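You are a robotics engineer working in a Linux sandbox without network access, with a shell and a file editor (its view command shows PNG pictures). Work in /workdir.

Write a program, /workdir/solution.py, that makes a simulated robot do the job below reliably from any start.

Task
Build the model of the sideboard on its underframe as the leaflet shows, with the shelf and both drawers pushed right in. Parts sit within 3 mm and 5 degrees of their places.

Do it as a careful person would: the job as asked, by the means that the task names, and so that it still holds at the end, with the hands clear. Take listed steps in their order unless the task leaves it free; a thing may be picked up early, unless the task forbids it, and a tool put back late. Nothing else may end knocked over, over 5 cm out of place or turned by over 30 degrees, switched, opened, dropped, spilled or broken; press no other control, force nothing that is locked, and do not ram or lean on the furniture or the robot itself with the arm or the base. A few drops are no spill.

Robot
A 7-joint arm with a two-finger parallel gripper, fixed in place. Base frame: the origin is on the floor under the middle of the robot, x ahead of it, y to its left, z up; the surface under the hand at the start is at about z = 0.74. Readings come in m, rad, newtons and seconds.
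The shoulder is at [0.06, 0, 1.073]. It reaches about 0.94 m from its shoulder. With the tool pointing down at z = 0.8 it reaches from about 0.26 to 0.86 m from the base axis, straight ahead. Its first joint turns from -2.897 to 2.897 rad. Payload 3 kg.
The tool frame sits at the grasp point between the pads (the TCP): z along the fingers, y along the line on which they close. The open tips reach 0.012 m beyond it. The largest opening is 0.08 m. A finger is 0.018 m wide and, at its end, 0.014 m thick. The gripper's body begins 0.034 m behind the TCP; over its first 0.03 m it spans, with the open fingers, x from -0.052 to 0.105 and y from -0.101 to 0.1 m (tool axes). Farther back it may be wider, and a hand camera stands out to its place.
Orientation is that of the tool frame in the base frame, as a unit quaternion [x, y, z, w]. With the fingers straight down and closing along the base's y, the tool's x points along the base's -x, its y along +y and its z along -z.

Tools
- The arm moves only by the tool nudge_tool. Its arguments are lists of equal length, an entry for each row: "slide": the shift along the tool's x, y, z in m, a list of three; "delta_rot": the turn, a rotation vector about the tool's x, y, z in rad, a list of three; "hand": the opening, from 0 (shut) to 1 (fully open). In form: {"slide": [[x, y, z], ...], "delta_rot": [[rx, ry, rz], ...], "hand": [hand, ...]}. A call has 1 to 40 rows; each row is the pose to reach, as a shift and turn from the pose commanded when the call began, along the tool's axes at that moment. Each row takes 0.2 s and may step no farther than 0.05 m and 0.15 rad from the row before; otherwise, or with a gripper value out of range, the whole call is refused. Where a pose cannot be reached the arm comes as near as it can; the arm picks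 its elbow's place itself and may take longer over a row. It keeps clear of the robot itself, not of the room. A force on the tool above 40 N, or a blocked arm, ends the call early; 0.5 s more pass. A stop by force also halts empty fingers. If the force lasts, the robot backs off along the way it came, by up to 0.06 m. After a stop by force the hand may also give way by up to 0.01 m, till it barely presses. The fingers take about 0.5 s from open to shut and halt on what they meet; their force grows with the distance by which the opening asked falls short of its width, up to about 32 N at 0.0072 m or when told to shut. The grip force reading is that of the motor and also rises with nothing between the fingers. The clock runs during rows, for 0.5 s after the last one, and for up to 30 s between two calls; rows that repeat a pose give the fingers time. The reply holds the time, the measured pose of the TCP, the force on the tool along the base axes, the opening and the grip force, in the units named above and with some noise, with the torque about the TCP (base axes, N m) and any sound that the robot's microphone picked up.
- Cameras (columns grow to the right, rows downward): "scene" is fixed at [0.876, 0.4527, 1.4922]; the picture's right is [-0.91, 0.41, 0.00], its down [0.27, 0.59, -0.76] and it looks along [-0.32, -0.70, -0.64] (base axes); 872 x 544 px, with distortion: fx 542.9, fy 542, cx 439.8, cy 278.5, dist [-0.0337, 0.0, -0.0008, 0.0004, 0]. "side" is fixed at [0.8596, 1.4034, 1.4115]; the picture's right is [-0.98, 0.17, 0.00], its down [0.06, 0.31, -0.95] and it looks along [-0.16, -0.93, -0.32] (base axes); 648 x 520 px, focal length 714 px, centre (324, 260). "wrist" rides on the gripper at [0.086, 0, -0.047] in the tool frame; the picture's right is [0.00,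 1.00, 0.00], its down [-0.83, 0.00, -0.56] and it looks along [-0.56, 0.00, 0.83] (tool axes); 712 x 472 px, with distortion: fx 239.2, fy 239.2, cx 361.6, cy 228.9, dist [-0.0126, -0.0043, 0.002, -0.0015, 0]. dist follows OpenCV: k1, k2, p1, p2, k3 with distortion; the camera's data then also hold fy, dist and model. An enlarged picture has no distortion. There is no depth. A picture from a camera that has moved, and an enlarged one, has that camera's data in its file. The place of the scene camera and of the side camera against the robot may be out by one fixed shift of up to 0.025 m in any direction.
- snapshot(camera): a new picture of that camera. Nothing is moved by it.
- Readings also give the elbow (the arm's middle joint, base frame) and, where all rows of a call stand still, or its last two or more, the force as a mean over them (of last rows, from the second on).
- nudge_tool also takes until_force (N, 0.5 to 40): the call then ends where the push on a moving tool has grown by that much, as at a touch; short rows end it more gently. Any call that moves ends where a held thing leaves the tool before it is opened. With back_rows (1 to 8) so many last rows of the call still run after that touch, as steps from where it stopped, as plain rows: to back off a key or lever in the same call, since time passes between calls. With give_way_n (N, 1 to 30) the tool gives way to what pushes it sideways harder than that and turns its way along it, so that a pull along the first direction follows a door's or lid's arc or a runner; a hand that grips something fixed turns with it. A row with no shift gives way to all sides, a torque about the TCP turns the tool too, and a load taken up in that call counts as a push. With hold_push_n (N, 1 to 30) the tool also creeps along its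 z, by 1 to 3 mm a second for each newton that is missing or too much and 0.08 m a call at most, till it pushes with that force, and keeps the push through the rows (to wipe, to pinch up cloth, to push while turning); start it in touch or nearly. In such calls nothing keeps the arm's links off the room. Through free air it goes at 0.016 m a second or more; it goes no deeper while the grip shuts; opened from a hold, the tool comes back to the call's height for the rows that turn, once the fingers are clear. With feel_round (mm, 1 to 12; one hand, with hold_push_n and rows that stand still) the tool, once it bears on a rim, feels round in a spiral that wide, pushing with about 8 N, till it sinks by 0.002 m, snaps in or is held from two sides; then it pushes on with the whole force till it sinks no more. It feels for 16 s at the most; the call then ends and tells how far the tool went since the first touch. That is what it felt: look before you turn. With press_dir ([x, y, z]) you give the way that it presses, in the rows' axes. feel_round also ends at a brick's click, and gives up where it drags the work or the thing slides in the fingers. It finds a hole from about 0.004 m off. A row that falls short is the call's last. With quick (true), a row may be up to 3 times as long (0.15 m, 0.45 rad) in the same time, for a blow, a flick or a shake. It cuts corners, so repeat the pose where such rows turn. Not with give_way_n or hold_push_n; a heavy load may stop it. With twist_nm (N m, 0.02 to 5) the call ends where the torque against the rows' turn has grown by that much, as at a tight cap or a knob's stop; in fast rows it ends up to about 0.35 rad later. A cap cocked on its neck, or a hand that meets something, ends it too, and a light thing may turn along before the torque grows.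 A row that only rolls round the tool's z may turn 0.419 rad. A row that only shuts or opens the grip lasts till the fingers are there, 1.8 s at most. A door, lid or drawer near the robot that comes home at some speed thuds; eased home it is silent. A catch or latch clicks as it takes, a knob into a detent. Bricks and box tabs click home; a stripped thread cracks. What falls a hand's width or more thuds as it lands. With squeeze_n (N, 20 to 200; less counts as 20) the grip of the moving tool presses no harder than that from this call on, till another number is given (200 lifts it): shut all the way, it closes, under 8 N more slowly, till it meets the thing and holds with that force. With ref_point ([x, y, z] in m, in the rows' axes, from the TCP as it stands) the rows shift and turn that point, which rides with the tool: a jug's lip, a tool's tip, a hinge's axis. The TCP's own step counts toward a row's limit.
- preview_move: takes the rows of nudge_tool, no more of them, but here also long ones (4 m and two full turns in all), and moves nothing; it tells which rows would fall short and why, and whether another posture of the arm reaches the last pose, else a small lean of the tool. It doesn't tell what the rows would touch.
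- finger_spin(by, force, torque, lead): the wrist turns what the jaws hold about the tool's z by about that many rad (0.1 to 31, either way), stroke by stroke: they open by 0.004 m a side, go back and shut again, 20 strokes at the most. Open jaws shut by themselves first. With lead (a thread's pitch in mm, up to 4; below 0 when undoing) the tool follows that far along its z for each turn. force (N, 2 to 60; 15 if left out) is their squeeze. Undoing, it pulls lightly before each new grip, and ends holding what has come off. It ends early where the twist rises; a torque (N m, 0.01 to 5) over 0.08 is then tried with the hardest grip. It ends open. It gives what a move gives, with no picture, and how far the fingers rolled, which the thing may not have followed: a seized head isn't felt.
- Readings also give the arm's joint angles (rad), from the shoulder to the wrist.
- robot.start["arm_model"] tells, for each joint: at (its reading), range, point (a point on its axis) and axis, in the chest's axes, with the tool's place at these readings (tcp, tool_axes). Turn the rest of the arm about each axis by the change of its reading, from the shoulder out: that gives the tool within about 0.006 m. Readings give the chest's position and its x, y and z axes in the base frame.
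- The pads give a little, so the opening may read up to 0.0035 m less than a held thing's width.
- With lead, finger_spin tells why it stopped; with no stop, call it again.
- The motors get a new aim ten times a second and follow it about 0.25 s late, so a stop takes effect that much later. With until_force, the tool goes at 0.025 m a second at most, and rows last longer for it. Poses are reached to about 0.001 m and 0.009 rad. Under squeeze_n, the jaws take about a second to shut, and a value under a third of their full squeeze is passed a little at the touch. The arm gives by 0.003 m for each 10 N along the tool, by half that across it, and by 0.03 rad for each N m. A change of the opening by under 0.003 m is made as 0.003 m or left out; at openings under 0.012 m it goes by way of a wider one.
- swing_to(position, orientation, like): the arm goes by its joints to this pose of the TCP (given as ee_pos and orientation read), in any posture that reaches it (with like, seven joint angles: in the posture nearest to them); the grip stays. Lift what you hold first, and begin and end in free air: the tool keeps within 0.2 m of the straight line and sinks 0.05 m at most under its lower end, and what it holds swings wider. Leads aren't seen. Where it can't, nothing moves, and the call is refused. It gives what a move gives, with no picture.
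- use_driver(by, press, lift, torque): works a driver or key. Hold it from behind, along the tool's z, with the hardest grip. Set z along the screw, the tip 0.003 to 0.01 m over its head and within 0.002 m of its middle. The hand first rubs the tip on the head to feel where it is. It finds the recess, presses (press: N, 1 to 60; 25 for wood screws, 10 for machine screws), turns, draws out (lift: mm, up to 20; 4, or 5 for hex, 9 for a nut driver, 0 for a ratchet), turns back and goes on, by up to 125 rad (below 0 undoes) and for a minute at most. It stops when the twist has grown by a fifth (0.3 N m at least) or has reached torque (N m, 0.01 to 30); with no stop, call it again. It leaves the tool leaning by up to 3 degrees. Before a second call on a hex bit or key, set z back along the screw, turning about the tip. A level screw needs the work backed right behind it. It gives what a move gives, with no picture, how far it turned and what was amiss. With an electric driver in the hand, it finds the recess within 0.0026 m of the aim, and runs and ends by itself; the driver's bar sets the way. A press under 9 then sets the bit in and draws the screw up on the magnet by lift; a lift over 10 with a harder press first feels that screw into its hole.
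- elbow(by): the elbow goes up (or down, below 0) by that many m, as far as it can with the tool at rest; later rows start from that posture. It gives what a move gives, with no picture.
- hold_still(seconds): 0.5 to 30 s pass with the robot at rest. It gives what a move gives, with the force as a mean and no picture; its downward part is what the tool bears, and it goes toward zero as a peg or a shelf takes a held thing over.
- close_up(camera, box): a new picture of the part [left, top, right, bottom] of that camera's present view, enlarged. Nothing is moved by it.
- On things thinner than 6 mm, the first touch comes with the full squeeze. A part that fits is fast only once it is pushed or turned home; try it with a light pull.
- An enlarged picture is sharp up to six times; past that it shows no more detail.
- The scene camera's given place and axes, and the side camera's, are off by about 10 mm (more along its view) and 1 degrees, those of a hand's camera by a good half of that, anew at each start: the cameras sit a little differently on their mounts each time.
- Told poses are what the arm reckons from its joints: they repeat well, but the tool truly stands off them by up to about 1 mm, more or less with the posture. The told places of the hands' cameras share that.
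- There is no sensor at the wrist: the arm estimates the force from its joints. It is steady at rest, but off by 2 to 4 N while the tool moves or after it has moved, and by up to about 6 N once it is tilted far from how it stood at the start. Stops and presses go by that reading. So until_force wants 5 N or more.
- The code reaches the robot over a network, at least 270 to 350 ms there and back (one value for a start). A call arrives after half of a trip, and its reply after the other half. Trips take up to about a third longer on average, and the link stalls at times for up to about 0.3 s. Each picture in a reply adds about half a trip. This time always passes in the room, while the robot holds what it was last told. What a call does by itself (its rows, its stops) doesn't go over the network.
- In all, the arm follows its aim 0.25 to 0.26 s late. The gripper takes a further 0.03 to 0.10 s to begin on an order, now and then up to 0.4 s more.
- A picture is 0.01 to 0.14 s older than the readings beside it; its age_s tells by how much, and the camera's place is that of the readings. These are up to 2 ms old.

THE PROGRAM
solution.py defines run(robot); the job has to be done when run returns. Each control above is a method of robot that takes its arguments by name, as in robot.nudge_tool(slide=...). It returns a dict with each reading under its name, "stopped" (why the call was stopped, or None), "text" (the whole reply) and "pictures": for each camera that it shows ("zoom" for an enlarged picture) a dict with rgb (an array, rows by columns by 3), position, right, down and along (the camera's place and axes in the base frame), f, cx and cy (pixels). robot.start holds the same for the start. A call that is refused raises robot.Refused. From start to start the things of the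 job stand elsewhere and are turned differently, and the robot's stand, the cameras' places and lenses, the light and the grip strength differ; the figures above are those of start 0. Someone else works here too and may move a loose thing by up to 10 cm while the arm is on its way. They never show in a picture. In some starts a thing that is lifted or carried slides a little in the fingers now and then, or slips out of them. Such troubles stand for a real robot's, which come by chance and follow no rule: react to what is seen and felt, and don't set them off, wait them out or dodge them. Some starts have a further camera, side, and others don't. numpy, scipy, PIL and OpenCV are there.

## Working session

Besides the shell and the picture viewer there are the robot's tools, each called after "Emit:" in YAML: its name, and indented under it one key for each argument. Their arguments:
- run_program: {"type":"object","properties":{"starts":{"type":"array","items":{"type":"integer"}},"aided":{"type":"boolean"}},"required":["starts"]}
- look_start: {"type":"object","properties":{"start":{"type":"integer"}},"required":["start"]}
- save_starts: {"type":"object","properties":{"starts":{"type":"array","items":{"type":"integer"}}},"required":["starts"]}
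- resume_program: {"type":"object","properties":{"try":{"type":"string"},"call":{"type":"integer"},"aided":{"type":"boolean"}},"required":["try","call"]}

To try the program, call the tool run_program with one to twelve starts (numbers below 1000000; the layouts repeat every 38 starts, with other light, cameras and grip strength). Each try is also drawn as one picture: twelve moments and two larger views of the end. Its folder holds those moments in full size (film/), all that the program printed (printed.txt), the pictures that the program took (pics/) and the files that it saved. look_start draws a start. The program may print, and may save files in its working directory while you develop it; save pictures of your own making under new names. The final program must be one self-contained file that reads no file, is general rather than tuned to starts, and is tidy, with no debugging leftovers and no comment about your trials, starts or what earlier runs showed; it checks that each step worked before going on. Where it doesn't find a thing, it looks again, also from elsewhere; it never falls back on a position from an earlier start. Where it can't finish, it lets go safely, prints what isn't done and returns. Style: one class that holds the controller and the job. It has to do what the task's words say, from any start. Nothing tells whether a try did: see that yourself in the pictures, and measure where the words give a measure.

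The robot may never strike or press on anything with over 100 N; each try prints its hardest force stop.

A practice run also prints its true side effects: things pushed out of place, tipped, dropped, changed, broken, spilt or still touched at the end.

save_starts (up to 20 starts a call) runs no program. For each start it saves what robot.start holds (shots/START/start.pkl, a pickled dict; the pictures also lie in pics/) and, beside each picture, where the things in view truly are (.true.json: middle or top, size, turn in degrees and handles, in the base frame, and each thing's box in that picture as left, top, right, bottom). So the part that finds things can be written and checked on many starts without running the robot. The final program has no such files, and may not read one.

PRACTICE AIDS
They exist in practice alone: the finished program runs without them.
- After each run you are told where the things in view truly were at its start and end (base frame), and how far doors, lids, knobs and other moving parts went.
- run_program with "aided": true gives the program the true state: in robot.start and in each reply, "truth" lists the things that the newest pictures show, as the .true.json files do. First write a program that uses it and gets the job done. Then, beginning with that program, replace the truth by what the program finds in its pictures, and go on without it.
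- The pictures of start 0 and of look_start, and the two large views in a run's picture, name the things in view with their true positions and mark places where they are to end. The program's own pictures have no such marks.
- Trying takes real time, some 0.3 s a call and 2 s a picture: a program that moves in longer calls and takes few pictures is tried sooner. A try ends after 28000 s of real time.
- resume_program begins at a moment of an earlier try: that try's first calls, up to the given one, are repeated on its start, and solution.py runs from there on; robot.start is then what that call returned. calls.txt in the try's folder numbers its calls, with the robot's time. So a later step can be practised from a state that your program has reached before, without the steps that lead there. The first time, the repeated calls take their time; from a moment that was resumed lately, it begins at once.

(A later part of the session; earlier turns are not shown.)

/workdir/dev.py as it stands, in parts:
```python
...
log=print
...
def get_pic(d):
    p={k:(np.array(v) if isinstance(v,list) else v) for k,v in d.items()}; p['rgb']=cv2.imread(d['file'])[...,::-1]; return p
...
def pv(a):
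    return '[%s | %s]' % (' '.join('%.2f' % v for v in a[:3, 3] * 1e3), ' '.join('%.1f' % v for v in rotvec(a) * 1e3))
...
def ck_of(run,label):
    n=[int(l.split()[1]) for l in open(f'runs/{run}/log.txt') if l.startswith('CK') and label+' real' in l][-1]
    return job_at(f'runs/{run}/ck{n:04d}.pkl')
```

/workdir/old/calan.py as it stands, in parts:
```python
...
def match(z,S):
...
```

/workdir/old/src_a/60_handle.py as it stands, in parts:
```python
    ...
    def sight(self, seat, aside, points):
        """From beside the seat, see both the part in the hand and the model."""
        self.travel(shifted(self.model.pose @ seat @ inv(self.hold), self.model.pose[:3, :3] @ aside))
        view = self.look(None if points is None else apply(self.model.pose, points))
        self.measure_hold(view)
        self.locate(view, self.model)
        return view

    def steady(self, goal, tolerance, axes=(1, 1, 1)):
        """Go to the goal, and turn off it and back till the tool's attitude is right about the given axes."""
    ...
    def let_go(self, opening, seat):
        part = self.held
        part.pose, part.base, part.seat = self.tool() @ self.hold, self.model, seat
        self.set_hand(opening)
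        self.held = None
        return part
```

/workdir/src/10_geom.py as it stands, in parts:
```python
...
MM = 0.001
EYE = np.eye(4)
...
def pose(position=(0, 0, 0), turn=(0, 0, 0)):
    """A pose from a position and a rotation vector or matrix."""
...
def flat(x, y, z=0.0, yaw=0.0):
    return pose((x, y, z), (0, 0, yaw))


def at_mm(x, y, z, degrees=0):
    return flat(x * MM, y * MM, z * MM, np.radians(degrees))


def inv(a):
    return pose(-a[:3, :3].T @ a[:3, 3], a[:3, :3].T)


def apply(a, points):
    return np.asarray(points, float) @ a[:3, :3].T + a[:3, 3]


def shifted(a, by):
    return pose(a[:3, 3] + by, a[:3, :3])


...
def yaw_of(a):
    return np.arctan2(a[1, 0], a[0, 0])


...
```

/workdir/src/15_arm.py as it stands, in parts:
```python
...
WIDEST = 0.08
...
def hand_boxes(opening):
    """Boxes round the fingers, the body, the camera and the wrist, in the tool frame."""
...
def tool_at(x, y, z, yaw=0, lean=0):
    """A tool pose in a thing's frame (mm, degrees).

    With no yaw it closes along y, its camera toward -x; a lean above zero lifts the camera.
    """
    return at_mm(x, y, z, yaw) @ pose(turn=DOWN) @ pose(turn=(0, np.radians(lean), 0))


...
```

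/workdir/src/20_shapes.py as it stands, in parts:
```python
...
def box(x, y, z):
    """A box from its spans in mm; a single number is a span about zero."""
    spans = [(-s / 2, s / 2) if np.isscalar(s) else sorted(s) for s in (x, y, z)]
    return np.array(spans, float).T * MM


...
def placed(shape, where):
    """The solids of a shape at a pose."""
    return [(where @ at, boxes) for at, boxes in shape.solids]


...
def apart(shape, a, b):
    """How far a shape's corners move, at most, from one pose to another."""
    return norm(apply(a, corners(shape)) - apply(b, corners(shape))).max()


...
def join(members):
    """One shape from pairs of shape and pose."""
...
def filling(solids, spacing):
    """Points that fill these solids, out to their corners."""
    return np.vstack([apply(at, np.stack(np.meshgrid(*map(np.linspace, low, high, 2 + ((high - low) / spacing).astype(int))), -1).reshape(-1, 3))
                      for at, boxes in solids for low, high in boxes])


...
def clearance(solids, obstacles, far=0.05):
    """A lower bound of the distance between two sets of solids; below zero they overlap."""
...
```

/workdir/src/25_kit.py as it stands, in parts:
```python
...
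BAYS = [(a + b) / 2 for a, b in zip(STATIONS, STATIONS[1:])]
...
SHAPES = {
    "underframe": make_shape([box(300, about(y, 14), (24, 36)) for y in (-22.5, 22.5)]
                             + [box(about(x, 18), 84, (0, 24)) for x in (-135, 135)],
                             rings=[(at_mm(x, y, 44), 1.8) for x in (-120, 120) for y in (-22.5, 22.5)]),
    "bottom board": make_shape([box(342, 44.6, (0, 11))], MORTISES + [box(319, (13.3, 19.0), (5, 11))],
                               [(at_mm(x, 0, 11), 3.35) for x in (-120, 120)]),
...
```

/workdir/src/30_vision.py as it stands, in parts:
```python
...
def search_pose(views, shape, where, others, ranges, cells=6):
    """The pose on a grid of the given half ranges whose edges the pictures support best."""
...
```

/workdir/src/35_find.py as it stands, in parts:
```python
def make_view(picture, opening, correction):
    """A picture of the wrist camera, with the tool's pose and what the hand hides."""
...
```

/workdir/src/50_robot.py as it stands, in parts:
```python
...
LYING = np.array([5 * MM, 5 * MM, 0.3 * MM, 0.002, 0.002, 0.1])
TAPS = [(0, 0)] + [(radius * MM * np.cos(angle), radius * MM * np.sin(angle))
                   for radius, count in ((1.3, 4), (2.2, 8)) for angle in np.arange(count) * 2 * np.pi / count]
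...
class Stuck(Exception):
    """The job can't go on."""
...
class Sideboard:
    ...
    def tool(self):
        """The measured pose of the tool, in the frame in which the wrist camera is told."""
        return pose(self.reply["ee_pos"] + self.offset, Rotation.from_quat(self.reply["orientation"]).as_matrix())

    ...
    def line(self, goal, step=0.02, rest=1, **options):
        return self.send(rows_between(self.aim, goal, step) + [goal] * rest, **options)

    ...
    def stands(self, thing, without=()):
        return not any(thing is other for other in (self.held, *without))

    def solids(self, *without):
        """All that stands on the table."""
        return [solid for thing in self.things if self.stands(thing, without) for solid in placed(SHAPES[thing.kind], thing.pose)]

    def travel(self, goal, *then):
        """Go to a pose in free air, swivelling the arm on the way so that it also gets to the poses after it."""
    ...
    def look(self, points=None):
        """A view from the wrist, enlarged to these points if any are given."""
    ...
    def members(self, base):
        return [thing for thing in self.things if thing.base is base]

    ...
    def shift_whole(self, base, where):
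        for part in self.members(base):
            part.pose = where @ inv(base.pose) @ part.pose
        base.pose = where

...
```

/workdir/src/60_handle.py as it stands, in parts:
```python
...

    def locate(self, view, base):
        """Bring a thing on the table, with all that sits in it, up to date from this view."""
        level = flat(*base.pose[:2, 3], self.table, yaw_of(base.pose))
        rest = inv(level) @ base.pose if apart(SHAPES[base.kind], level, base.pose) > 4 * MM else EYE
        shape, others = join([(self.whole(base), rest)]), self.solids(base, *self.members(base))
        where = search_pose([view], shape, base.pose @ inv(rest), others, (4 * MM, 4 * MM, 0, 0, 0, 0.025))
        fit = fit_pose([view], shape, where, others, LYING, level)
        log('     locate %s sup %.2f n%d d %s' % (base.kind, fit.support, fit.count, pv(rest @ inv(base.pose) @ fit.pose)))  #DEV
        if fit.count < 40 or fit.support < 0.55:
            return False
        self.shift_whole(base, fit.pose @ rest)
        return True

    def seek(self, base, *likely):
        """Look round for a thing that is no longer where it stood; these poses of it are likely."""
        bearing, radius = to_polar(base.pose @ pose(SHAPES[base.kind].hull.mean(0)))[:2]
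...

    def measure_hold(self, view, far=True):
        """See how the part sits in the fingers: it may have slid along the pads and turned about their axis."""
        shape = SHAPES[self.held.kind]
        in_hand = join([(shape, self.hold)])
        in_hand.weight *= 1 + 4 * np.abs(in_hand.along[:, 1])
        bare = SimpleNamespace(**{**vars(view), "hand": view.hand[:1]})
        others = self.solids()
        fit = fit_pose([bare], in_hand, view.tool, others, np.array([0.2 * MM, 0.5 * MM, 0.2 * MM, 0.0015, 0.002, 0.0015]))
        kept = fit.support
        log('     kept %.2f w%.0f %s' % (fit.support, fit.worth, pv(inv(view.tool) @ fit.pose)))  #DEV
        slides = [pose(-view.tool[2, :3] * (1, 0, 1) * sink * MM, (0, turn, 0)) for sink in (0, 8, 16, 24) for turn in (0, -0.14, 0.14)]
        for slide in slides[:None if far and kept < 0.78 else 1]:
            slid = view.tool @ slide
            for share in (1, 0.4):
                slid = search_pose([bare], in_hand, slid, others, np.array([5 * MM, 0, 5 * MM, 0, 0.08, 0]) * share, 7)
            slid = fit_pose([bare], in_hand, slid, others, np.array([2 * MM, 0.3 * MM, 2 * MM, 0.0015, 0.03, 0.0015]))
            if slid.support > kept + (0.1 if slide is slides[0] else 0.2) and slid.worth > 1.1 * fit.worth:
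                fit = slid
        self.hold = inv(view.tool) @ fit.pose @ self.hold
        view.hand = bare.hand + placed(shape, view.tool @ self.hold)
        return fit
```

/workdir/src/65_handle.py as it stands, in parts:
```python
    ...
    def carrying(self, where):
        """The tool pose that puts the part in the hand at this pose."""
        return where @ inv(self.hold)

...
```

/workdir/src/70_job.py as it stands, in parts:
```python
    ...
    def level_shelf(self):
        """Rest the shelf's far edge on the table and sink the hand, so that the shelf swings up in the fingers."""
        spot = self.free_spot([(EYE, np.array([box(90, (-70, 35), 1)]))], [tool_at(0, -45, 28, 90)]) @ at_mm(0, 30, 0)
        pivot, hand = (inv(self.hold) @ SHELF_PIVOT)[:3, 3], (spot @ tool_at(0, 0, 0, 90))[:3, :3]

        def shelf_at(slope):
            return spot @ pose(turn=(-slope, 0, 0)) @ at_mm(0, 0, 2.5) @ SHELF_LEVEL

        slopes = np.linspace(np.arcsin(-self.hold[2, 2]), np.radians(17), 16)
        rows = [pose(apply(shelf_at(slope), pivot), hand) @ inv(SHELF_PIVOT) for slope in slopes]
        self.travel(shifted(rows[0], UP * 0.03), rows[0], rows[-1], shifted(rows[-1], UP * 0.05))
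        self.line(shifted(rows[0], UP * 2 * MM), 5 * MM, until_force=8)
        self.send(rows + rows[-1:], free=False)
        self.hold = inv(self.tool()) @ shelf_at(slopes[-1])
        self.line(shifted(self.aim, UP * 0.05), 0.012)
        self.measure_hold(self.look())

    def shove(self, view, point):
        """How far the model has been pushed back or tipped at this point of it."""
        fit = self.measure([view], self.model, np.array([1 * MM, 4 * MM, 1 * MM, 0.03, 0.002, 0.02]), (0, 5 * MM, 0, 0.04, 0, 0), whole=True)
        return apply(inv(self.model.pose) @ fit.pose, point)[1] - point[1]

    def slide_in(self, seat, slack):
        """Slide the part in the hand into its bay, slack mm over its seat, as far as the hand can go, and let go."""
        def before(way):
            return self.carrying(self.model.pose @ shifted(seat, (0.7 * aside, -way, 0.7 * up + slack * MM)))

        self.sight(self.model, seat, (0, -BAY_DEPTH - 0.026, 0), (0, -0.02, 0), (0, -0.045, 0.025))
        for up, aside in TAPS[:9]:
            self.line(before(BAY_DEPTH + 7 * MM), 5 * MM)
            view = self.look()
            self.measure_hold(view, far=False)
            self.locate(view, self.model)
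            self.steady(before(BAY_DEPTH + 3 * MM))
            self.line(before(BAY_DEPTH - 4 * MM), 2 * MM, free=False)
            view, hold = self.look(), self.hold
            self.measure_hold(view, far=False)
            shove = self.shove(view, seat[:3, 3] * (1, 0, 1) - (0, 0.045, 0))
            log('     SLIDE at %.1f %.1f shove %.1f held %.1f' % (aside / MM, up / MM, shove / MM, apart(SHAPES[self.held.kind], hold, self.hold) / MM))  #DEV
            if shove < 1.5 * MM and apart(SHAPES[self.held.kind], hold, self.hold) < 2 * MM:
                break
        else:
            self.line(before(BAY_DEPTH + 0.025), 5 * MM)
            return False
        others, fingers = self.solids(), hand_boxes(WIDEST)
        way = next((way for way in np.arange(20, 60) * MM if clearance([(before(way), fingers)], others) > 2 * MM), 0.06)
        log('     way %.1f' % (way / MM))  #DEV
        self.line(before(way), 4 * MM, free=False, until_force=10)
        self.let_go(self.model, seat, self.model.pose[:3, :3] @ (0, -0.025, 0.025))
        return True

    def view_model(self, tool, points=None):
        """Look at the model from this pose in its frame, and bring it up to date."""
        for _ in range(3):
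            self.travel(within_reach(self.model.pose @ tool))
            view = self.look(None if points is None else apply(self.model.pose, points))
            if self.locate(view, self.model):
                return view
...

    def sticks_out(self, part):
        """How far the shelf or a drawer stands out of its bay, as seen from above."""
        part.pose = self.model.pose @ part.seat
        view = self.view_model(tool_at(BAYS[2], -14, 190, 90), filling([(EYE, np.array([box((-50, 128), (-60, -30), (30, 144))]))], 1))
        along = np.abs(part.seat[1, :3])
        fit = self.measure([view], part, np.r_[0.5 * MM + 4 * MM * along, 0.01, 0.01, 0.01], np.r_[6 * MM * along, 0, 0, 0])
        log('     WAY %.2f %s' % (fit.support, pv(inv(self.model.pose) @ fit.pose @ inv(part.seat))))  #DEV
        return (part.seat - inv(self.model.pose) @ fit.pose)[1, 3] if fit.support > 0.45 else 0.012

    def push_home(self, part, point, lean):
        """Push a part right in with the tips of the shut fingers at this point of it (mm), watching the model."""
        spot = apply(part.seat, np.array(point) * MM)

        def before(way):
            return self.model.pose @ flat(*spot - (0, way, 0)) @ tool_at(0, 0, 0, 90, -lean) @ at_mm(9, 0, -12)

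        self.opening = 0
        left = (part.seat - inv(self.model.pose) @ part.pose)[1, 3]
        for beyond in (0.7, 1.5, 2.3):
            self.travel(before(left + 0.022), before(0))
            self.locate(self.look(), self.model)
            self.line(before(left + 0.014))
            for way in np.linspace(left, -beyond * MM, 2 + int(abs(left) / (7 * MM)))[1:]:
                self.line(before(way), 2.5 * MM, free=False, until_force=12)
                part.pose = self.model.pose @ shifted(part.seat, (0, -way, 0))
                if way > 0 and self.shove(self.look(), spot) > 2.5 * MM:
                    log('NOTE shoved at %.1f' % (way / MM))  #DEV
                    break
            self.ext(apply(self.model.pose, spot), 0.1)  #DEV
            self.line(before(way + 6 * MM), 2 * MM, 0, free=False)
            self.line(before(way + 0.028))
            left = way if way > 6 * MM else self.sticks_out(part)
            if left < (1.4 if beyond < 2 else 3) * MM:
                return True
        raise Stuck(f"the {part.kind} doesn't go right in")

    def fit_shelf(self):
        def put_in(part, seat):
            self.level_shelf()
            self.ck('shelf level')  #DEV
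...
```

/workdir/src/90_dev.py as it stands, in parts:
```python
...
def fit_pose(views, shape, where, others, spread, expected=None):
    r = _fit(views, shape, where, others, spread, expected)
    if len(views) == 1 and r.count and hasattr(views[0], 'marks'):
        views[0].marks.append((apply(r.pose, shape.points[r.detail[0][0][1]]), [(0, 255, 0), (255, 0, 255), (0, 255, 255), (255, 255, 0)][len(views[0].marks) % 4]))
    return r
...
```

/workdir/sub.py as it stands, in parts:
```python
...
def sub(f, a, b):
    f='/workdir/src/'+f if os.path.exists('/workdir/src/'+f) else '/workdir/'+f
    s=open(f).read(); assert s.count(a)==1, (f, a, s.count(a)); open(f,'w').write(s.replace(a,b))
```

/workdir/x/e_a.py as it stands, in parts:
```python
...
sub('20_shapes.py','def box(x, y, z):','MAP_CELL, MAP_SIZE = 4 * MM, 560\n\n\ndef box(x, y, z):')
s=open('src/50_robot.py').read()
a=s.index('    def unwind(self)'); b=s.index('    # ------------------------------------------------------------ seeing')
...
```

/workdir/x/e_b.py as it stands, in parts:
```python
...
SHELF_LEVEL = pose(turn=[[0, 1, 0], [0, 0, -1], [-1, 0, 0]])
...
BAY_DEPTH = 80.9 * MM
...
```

View /tmp/m.png

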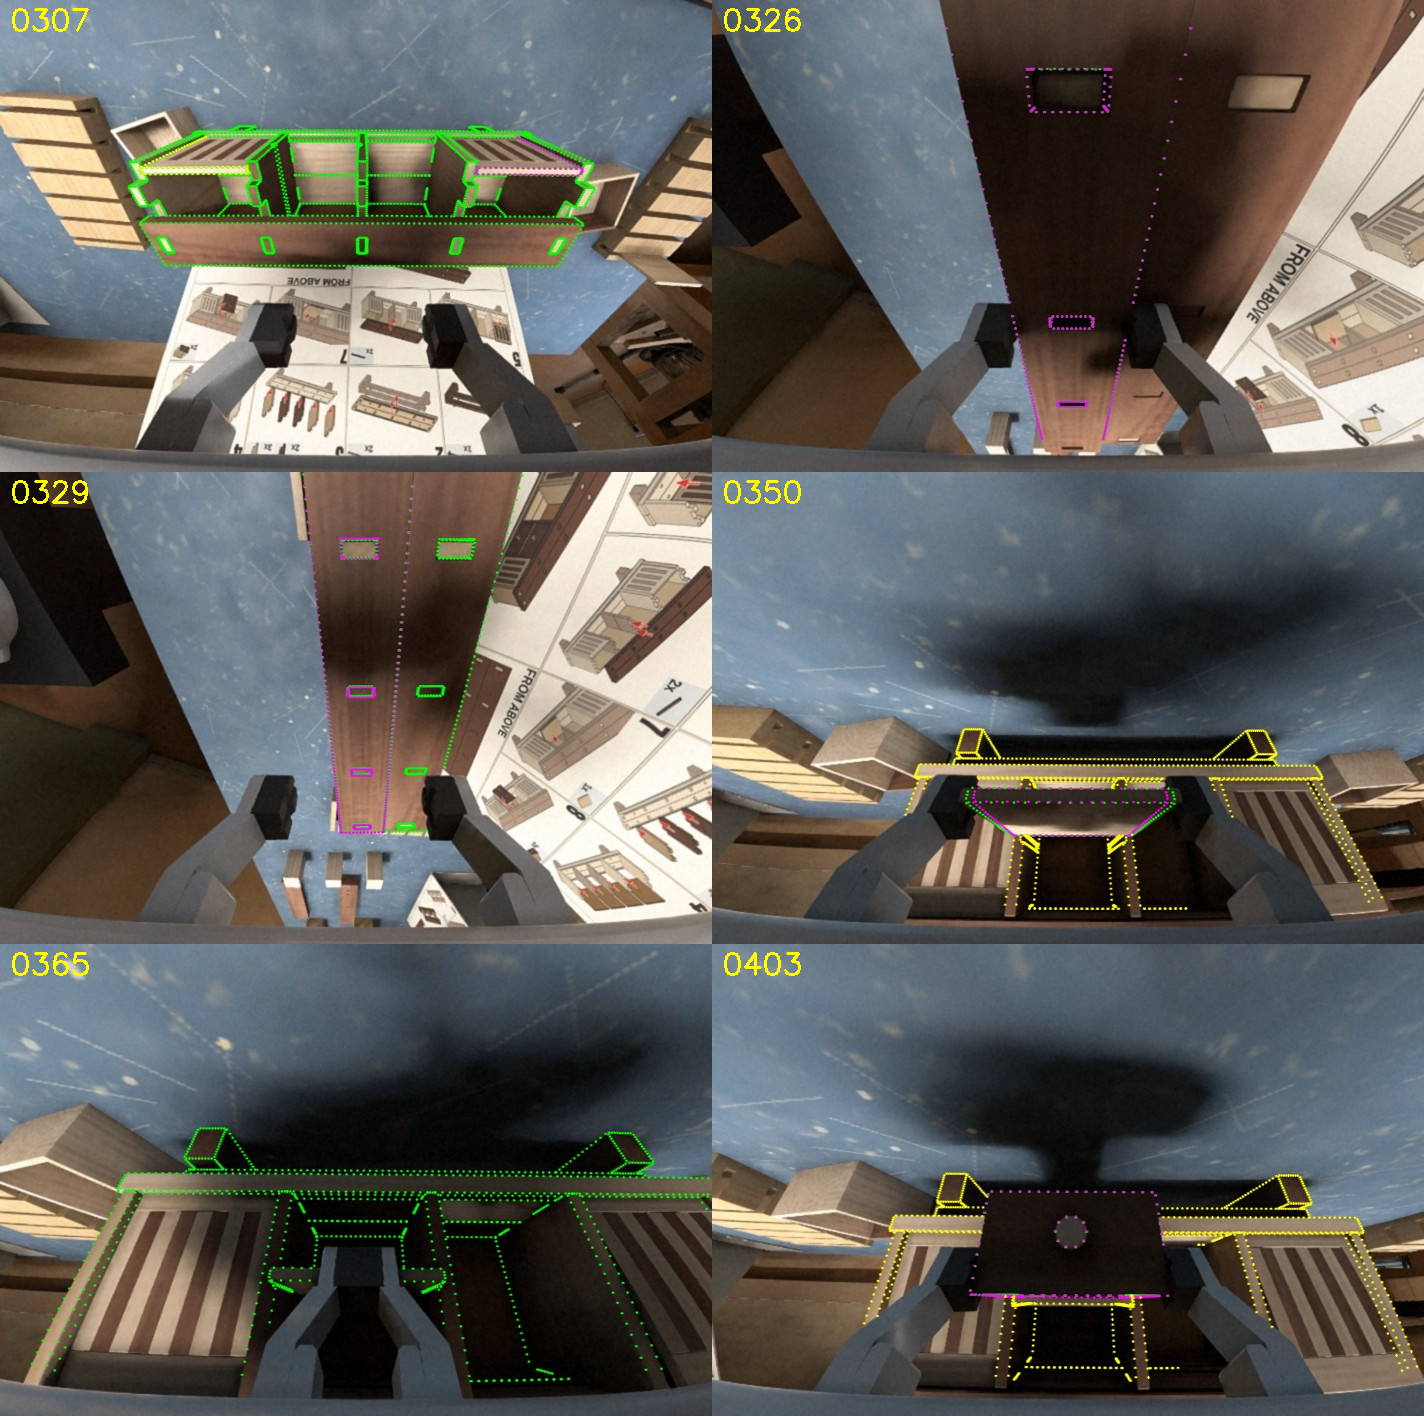

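```bash
cd /workdir && cat sub.py x/e_b.py | head -40; cat > x/e_c.py <<'E'
import sys; sys.path[:0]=['/workdir','/workdir/x']
from sub import sub
import re
def cut(f,name,new):
    s=open(f).read()
    m=re.search(r'^( *)def %s\(.*?(?=^\1(?:def|class|# -)|^(?=[^\s])|\Z)'%name,s,re.S|re.M) if False else None
    L=s.split('\n'); i=[k for k,l in enumerate(L) if re.match(r' *def %s\('%name,l) and len(l)-len(l.lstrip())<=4]
    assert len(i)==1,(name,i); i=i[0]; ind=len(L[i])-len(L[i].lstrip()); j=i+1
    while j<len(L) and (not L[j].strip() or len(L[j])-len(L[j].lstrip())>ind): j+=1
    while not L[j-1].strip(): j-=1
    L[i:j]=new.strip('\n').split('\n') if new.strip() else []
    open(f,'w').write('\n'.join(L))
E
cat > /tmp/e1.py <<'E'
import sys; sys.path[:0]=['/workdir','/workdir/x']
from e_c import sub,cut
cut('src/50_robot.py','whole','''
    def whole(self, base, *without):
        """The shape of a thing with all that sits in it."""
        return join([(SHAPES[part.kind], inv(base.pose) @ part.pose) for part in [base] + self.members(base) if self.stands(part, without)])
''')
cut('src/60_handle.py','measure','''
    def measure(self, views, part, spread, search=None):
        """Fit a part to the views, where it is thought to be and at the best place of a search; nothing is changed by it."""
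        shape, others = SHAPES[part.kind], self.solids(part)
        starts = [part.pose] + ([] if search is None else [search_pose(views, shape, part.pose, others, search)])
        return self.likeliest(views, part, shape, [fit_pose(views, shape, where, others, spread, part.pose) for where in starts])

    def likeliest(self, views, part, shape, fits):
        """The fit of a part that suits the views best together with all that it leaves in sight."""
        def worth(fit):
            cover = [(at, boxes + np.array([[-MM], [MM]])) for at, boxes in placed(shape, fit.pose)]
            return fit.worth + sum(fit_pose(views, self.whole(base, part), base.pose, self.solids(part, base, *self.members(base)) + cover, LYING).worth
                                   for base in self.members(None) if base is not part)

        if all(apart(shape, fits[0].pose, fit.pose) < 1.5 * MM for fit in fits):
            return fits[-1]
        log('     likeliest', ' '.join('%.1f:%.2f/%.0f/%.0f' % (apart(shape, fits[0].pose, fit.pose) / MM, fit.support, fit.worth, worth(fit)) for fit in fits))  #DEV
        return max(fits, key=worth)
''')
cut('src/60_handle.py','locate','''
    def locate(self, view, base):
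        """Bring a thing on the table, with all that sits in it, up to date from this view."""
        level = flat(*base.pose[:2, 3], self.table, yaw_of(base.pose))
        rest = inv(level) @ base.pose if apart(SHAPES[base.kind], level, base.pose) > 4 * MM else EYE
        shape, others = join([(self.whole(base), rest)]), self.solids(base, *self.members(base))
        for reach, least in ((4 * MM, 0.55), (12 * MM, 0.66)):
            where = search_pose([view], shape, base.pose @ inv(rest), others, np.array([1, 1, 0, 0, 0, 6]) * reach)
            fit = fit_pose([view], shape, where, others, LYING, level)
            log('     locate %s sup %.2f n%d d %s' % (base.kind, fit.support, fit.count, pv(rest @ inv(base.pose) @ fit.pose)))  #DEV
            if fit.count >= 40 and fit.support > least:
                self.shift_whole(base, fit.pose @ rest)
                return True
        return False
''')
cut('src/60_handle.py','measure_hold','''
    def measure_hold(self, view, far=True):
        """See how the part sits in the fingers: it may have slid along the pads and turned about their axis."""
        shape = SHAPES[self.held.kind]
        in_hand = join([(shape, self.hold)])
        in_hand.weight *= 1 + 4 * np.abs(in_hand.along[:, 1])
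        view.hand, others = view.hand[:1], self.solids()
        kept = fit_pose([view], in_hand, view.tool, others, np.array([0.2 * MM, 0.5 * MM, 0.2 * MM, 0.0015, 0.002, 0.0015]))
        log('     kept %.2f w%.0f %s' % (kept.support, kept.worth, pv(inv(view.tool) @ kept.pose)))  #DEV
        slides = [pose(-view.tool[2, :3] * (1, 0, 1) * sink * MM, (0, turn, 0)) for sink in (0, 8, 16, 24) for turn in (0, -0.14, 0.14)]
        fits = [kept]
        for slide in slides[:None if far and kept.support < 0.78 else 1]:
            slid = view.tool @ slide
            for share in (1, 0.4):
                slid = search_pose([view], in_hand, slid, others, np.array([5 * MM, 0, 5 * MM, 0, 0.08, 0]) * share, 7)
            slid = fit_pose([view], in_hand, slid, others, np.array([2 * MM, 0.3 * MM, 2 * MM, 0.0015, 0.03, 0.0015]))
            if slid.support > kept.support + (0.1 if slide is slides[0] else 0.2) and slid.worth > 1.1 * kept.worth:
                fits.append(slid)
        fit = self.likeliest([view], self.held, in_hand, fits)
        self.hold = inv(view.tool) @ fit.pose @ self.hold
        view.hand += placed(shape, view.tool @ self.hold)
        return fit
''')
cut('src/70_job.py','shove','''
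    def shove(self, view, point):
        """How far the model has been pushed back or tipped at this point of it."""
        shape, others, where = self.whole(self.model), self.solids(self.model, *self.members(self.model)), self.model.pose
        found = search_pose([view], shape, where @ at_mm(0, 3, 0), others, (0, 7 * MM, 0, 0.04, 0, 0), 8)
        fit = fit_pose([view], shape, found, others, np.array([1 * MM, 4 * MM, 1 * MM, 0.03, 0.002, 0.02]), where)
        log('     shove sup %.2f %s' % (fit.support, pv(inv(where) @ fit.pose)))  #DEV
        return apply(inv(where) @ fit.pose, point)[1] - point[1] if fit.support > 0.45 else 0.01
''')
cut('src/70_job.py','slide_in','''
    def slide_in(self, seat, slack):
        """Slide the part in the hand into its bay, slack mm over its seat, as far as the hand can go, and let go."""
        def before(way):
            return self.carrying(self.model.pose @ shifted(seat, (0.7 * aside, -way, 0.7 * up + slack * MM)))

        def gets_to(way):
            self.line(before(way), 2.5 * MM, free=False, until_force=10)
            view, hold = self.look(), self.hold
            self.measure_hold(view, far=False)
            shove = self.shove(view, seat[:3, 3] * (1, 0, 1) - (0, 0.045, 0))
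            log('     SLIDE %.0f at %.1f %.1f shove %.1f held %.1f' % (way / MM, aside / MM, up / MM, shove / MM, apart(SHAPES[self.held.kind], hold, self.hold) / MM))  #DEV
            return shove < 1.5 * MM + 0.1 * (BAY_DEPTH - way) and apart(SHAPES[self.held.kind], hold, self.hold) < 2 * MM + 0.2 * (BAY_DEPTH - way)

        stand_off = (0, -BAY_DEPTH - 0.026, 0), (0, -0.02, 0), (0, -0.045, 0.025)
        self.sight(self.model, seat, *stand_off)
        for up, aside in TAPS[:9]:
            self.line(before(BAY_DEPTH + 7 * MM), 5 * MM)
            view = self.look()
            self.measure_hold(view, far=False)
            if not self.locate(view, self.model):
                self.sight(self.model, seat, *stand_off)
            self.steady(before(BAY_DEPTH + 3 * MM))
            if all(gets_to(BAY_DEPTH - depth * MM) for depth in (4, 12)):
                break
        else:
            self.line(before(BAY_DEPTH + 0.025), 5 * MM)
            return False
        others, fingers = self.solids(), hand_boxes(WIDEST)
        way = next((way for way in np.arange(20, 60) * MM if clearance([(before(way), fingers)], others) > 2 * MM), 0.06)
        log('     way %.1f' % (way / MM))  #DEV
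        self.line(before(way), 4 * MM, free=False, until_force=10)
        self.let_go(self.model, seat, self.model.pose[:3, :3] @ (0, -0.025, 0.025))
        return True
''')
cut('src/70_job.py','sticks_out','''
    def sticks_out(self, part, way):
        """How far the shelf or a drawer, thought to be about this way out of its bay, is seen to stand out."""
        part.pose = self.model.pose @ shifted(part.seat, (0, -way, 0))
        front = np.array([box((-50, 128), (-60 - way / MM, -30), (30, 144))])
        view = self.view_model(tool_at(BAYS[2], -14, 190, 90), filling([(EYE, front)], 1))
        along = np.abs(part.seat[1, :3])
        fit = self.measure([view], part, np.r_[0.5 * MM + 4 * MM * along, 0.01, 0.01, 0.01], np.r_[8 * MM * along, 0, 0, 0])
        log('     WAY %.2f %s' % (fit.support, pv(inv(self.model.pose) @ fit.pose @ inv(part.seat))))  #DEV
        return (part.seat - inv(self.model.pose) @ fit.pose)[1, 3] if fit.support > 0.45 else way + 0.012
''')
cut('src/70_job.py','push_home','''
    def push_home(self, part, point, lean):
        """Push a part right in with the tips of the shut fingers at this point of it (mm), watching the model."""
        spot = apply(part.seat, np.array(point) * MM)

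        def before(way):
            return self.model.pose @ flat(*spot - (0, way, 0)) @ tool_at(0, 0, 0, 90, -lean) @ at_mm(9, 0, -12)

        self.opening = 0
        left = (part.seat - inv(self.model.pose) @ part.pose)[1, 3]
        for beyond in (0.7, 1.5, 1.5, 2.3):
            self.travel(before(left + 0.022), before(0))
            if not self.locate(self.look(), self.model):
                left = self.sticks_out(part, left)
                continue
            self.line(before(left + 0.014))
            for way in np.linspace(left, -beyond * MM, 2 + int(abs(left) / (7 * MM)))[1:]:
                self.line(before(way), 2.5 * MM, free=False, until_force=12)
                part.pose = self.model.pose @ shifted(part.seat, (0, -way, 0))
                if way > 0 and self.shove(self.look(), spot) > 2.5 * MM:
                    log('NOTE shoved at %.1f' % (way / MM))  #DEV
                    break
            self.line(before(way + 6 * MM), 2 * MM, 0, free=False)
            self.line(before(way + 0.028))
            left = self.sticks_out(part, max(way, 0))
            part.pose = self.model.pose @ shifted(part.seat, (0, -left, 0))
            if left < (1.4 if beyond < 2 else 3) * MM:
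                return True
        raise Stuck(f"the {part.kind} doesn't go right in")
''')
E
python3 /tmp/e1.py; grep -n "whole=\|expected=" src/*.py; cat > x/t_hold.py <<'E'
exec(open('dev.py').read())
sys.path.insert(0,'x'); from ov import raw
def view_n(run,n,j,w):
    f=raw(run,n); d=json.load(open(f[:-4]+'.json')); d['file']=f
    return make_view(get_pic(d),w,j.correction)
j=ck_of('030_start16','shelf level'); h0=j.hold
for n in (372,374,377,379,382):
    v=view_n('030_start16',n,j,.0744); t=time.time(); j.hold=h0; j.measure_hold(v); print(n,pv(j.hold@inv(h0)),time.time()-t); j.locate(v,j.model)
j=ck_of('030_start18','shelf level'); p=j.held; j.held=None; p.base=j.model; p.seat=at_mm(BAYS[2], 36.15, 89.2) @ SHELF_LEVEL
for n in (407,417,426):
  for way in (0,.005):
    v=view_n('030_start18',n,j,0); p.pose=j.model.pose@shifted(p.seat,(0,-way,0)); j.view_model=lambda *a:(j.locate(v,j.model),v)[1]; print(j.sticks_out(p,way))
E
python3 x/t_hold.py
```

```text
import os
def sub(f, a, b):
    f='/workdir/src/'+f if os.path.exists('/workdir/src/'+f) else '/workdir/'+f
    s=open(f).read(); assert s.count(a)==1, (f, a, s.count(a)); open(f,'w').write(s.replace(a,b))
from sub import sub
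import re
def cut(f,name,new=''):
    s=open('src/'+f).read()
    m=re.search(r'^( *)def %s\('%name,s,re.M); assert m,name
    ind=m.group(1)
    e=re.search(r'^(%s(def |# -{5})%s)|\Z'%(ind,'|[A-Z_]+ =' if not ind else ''),s[m.end():],re.M)
    open('src/'+f,'w').write(s[:m.start()]+new+s[m.end()+e.start():])
if __name__=='__main__':
  cut('15_arm.py','within_reach','''def within_reach(tool):
    """The pose, drawn toward the robot if the arm is too short for it, or away if it is too near."""
    outward = (tool[:3, 3] - SHOULDER) * (1, 1, 0)
    return shifted(tool, outward / norm(outward) * (max(0, NEAREST - norm(outward)) - 1.1 * max(0, stretch(tool) - ARM_LENGTH + 0.006)))


''')
  sub('15_arm.py','ARM_LENGTH = UPPER_ARM + FOREARM\n','ARM_LENGTH = UPPER_ARM + FOREARM\nNEAREST = 0.275\n')
  sub('17_joints.py','0.03 * norm(postures','0.08 * norm(postures')
  sub('17_joints.py','np.r_[costs, costs + 1, costs + 1]','np.r_[costs, costs + 0.7, costs + 0.7]')
  sub('17_joints.py','[-1:] * 4]','[-1:] * 6]')
  # kit
  sub('25_kit.py','''    "door": make_shape([box(5, 77, (0, 94))]),''','''    "door": make_shape([box(5, 77, (0, 94))], STRIPES),''')
  sub('25_kit.py','LEAFLET_SLOPE =','STRIPES = [box((-2.5, -2.3), about(y, 8.55), (16, 78)) for y in (-25.65, -8.55, 8.55, 25.65)]\nLEAFLET_SLOPE =')
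  sub('25_kit.py','''

def in_slot(index):''','''PLATES = {kind for contents in RACK_CONTENTS.values() for kind in contents}


def in_slot(index):''')
  s=open('src/25_kit.py').read(); a=s.index('def edge_grips')
  open('src/25_kit.py','w').write(s[:a]+'''def drawer_grips(*leans):
    """Across a drawer at its front, the hand leaning back from the model."""
    return [make_grip(tool_at(0, -37, 36, 90, -lean), 69.8, 11) for lean in leans]


def spare_grips(kind):
src/30_vision.py:123:def fit_pose(views, shape, where, others, spread, expected=None):
src/90_dev.py:22:def fit_pose(views, shape, where, others, spread, expected=None):
     kept 0.64 w282 [0.04 0.16 -0.21 | 1.9 -1.6 -1.2]
     likeliest 0.0:0.64/282/5054 11.5:0.74/348/4773 13.3:0.85/522/4726
372 [0.04 0.16 -0.21 | 1.9 -1.6 -1.2] 0.7718868255615234
     locate underframe sup 0.67 n1047 d [-0.40 0.83 1.23 | 1.9 -1.3 0.6]
     kept 0.73 w396 [0.01 0.05 -0.13 | 1.7 -1.8 -1.0]
374 [0.01 0.05 -0.13 | 1.7 -1.8 -1.0] 0.20490574836730957
     locate underframe sup 0.69 n949 d [0.13 -0.29 -0.45 | -4.6 -2.0 2.1]
     kept 0.81 w480 [0.41 -0.10 -0.10 | 1.9 -12.9 -1.5]
377 [0.41 -0.10 -0.10 | 1.9 -12.9 -1.5] 0.024280309677124023
     locate underframe sup 0.70 n947 d [-0.32 0.38 -0.14 | 2.0 -0.2 -0.6]
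     kept 0.78 w446 [0.41 -0.04 0.02 | 0.2 -19.0 -0.5]
379 [0.41 -0.04 0.02 | 0.2 -19.0 -0.5] 0.1991288661956787
     locate underframe sup 0.62 n942 d [0.64 -0.67 0.33 | 9.4 2.1 1.7]
     kept 0.57 w277 [0.33 0.07 0.42 | -0.3 0.9 -0.0]
     likeliest 0.0:0.57/277/4808 6.9:0.79/447/5000 4.3:0.78/430/5012 16.9:0.78/339/4861 4.3:0.77/426/5009
382 [1.66 -0.14 -0.58 | -0.3 -42.4 -0.1] 0.9854273796081543
     locate underframe sup 0.66 n931 d [-0.24 0.35 -0.17 | -8.4 -1.4 -0.5]
     locate underframe sup 0.85 n1282 d [-0.35 0.81 0.55 | -0.4 -0.4 1.5]
     likeliest 0.0:0.63/149/7604 6.0:0.71/319/7483
     WAY 0.63 [-0.64 0.82 0.05 | 1.9 2.6 -9.2]
-0.0002864052363073105
     locate underframe sup 0.86 n1248 d [0.01 -0.02 0.02 | 0.1 0.1 0.2]
     WAY 0.71 [-0.17 -4.74 -0.39 | 6.0 -1.4 -0.6]
0.005301789293894119
     locate underframe sup 0.85 n1277 d [0.15 -0.20 -0.23 | -0.6 0.1 -0.2]
     likeliest 0.0:0.67/200/7556 6.8:0.70/271/7362
     WAY 0.67 [-0.61 1.24 -0.05 | 3.1 1.6 -8.1]
-0.0006370085223564997
     locate underframe sup 0.85 n1246 d [0.02 0.02 -0.09 | 0.6 -0.6 -0.0]
     likeliest 0.0:0.70/271/7121 6.8:0.67/186/7366
     WAY 0.67 [-0.60 1.20 0.00 | 2.4 1.7 -8.0]
-0.000670404680388717
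     locate underframe sup 0.85 n1275 d [-0.28 0.05 0.07 | -0.2 0.3 0.3]
     likeliest 0.0:0.65/200/7685 6.2:0.71/317/7471
     WAY 0.65 [-0.33 0.73 0.18 | -0.8 0.5 -4.6]
-0.0006292881263448985
     locate underframe sup 0.86 n1247 d [-0.00 -0.01 0.01 | 0.2 0.0 0.0]
     likeliest 0.0:0.71/317/7467 6.2:0.65/200/7685
     WAY 0.65 [-0.33 0.72 0.20 | -1.1 0.5 -4.6]
-0.0006368458634680302
```

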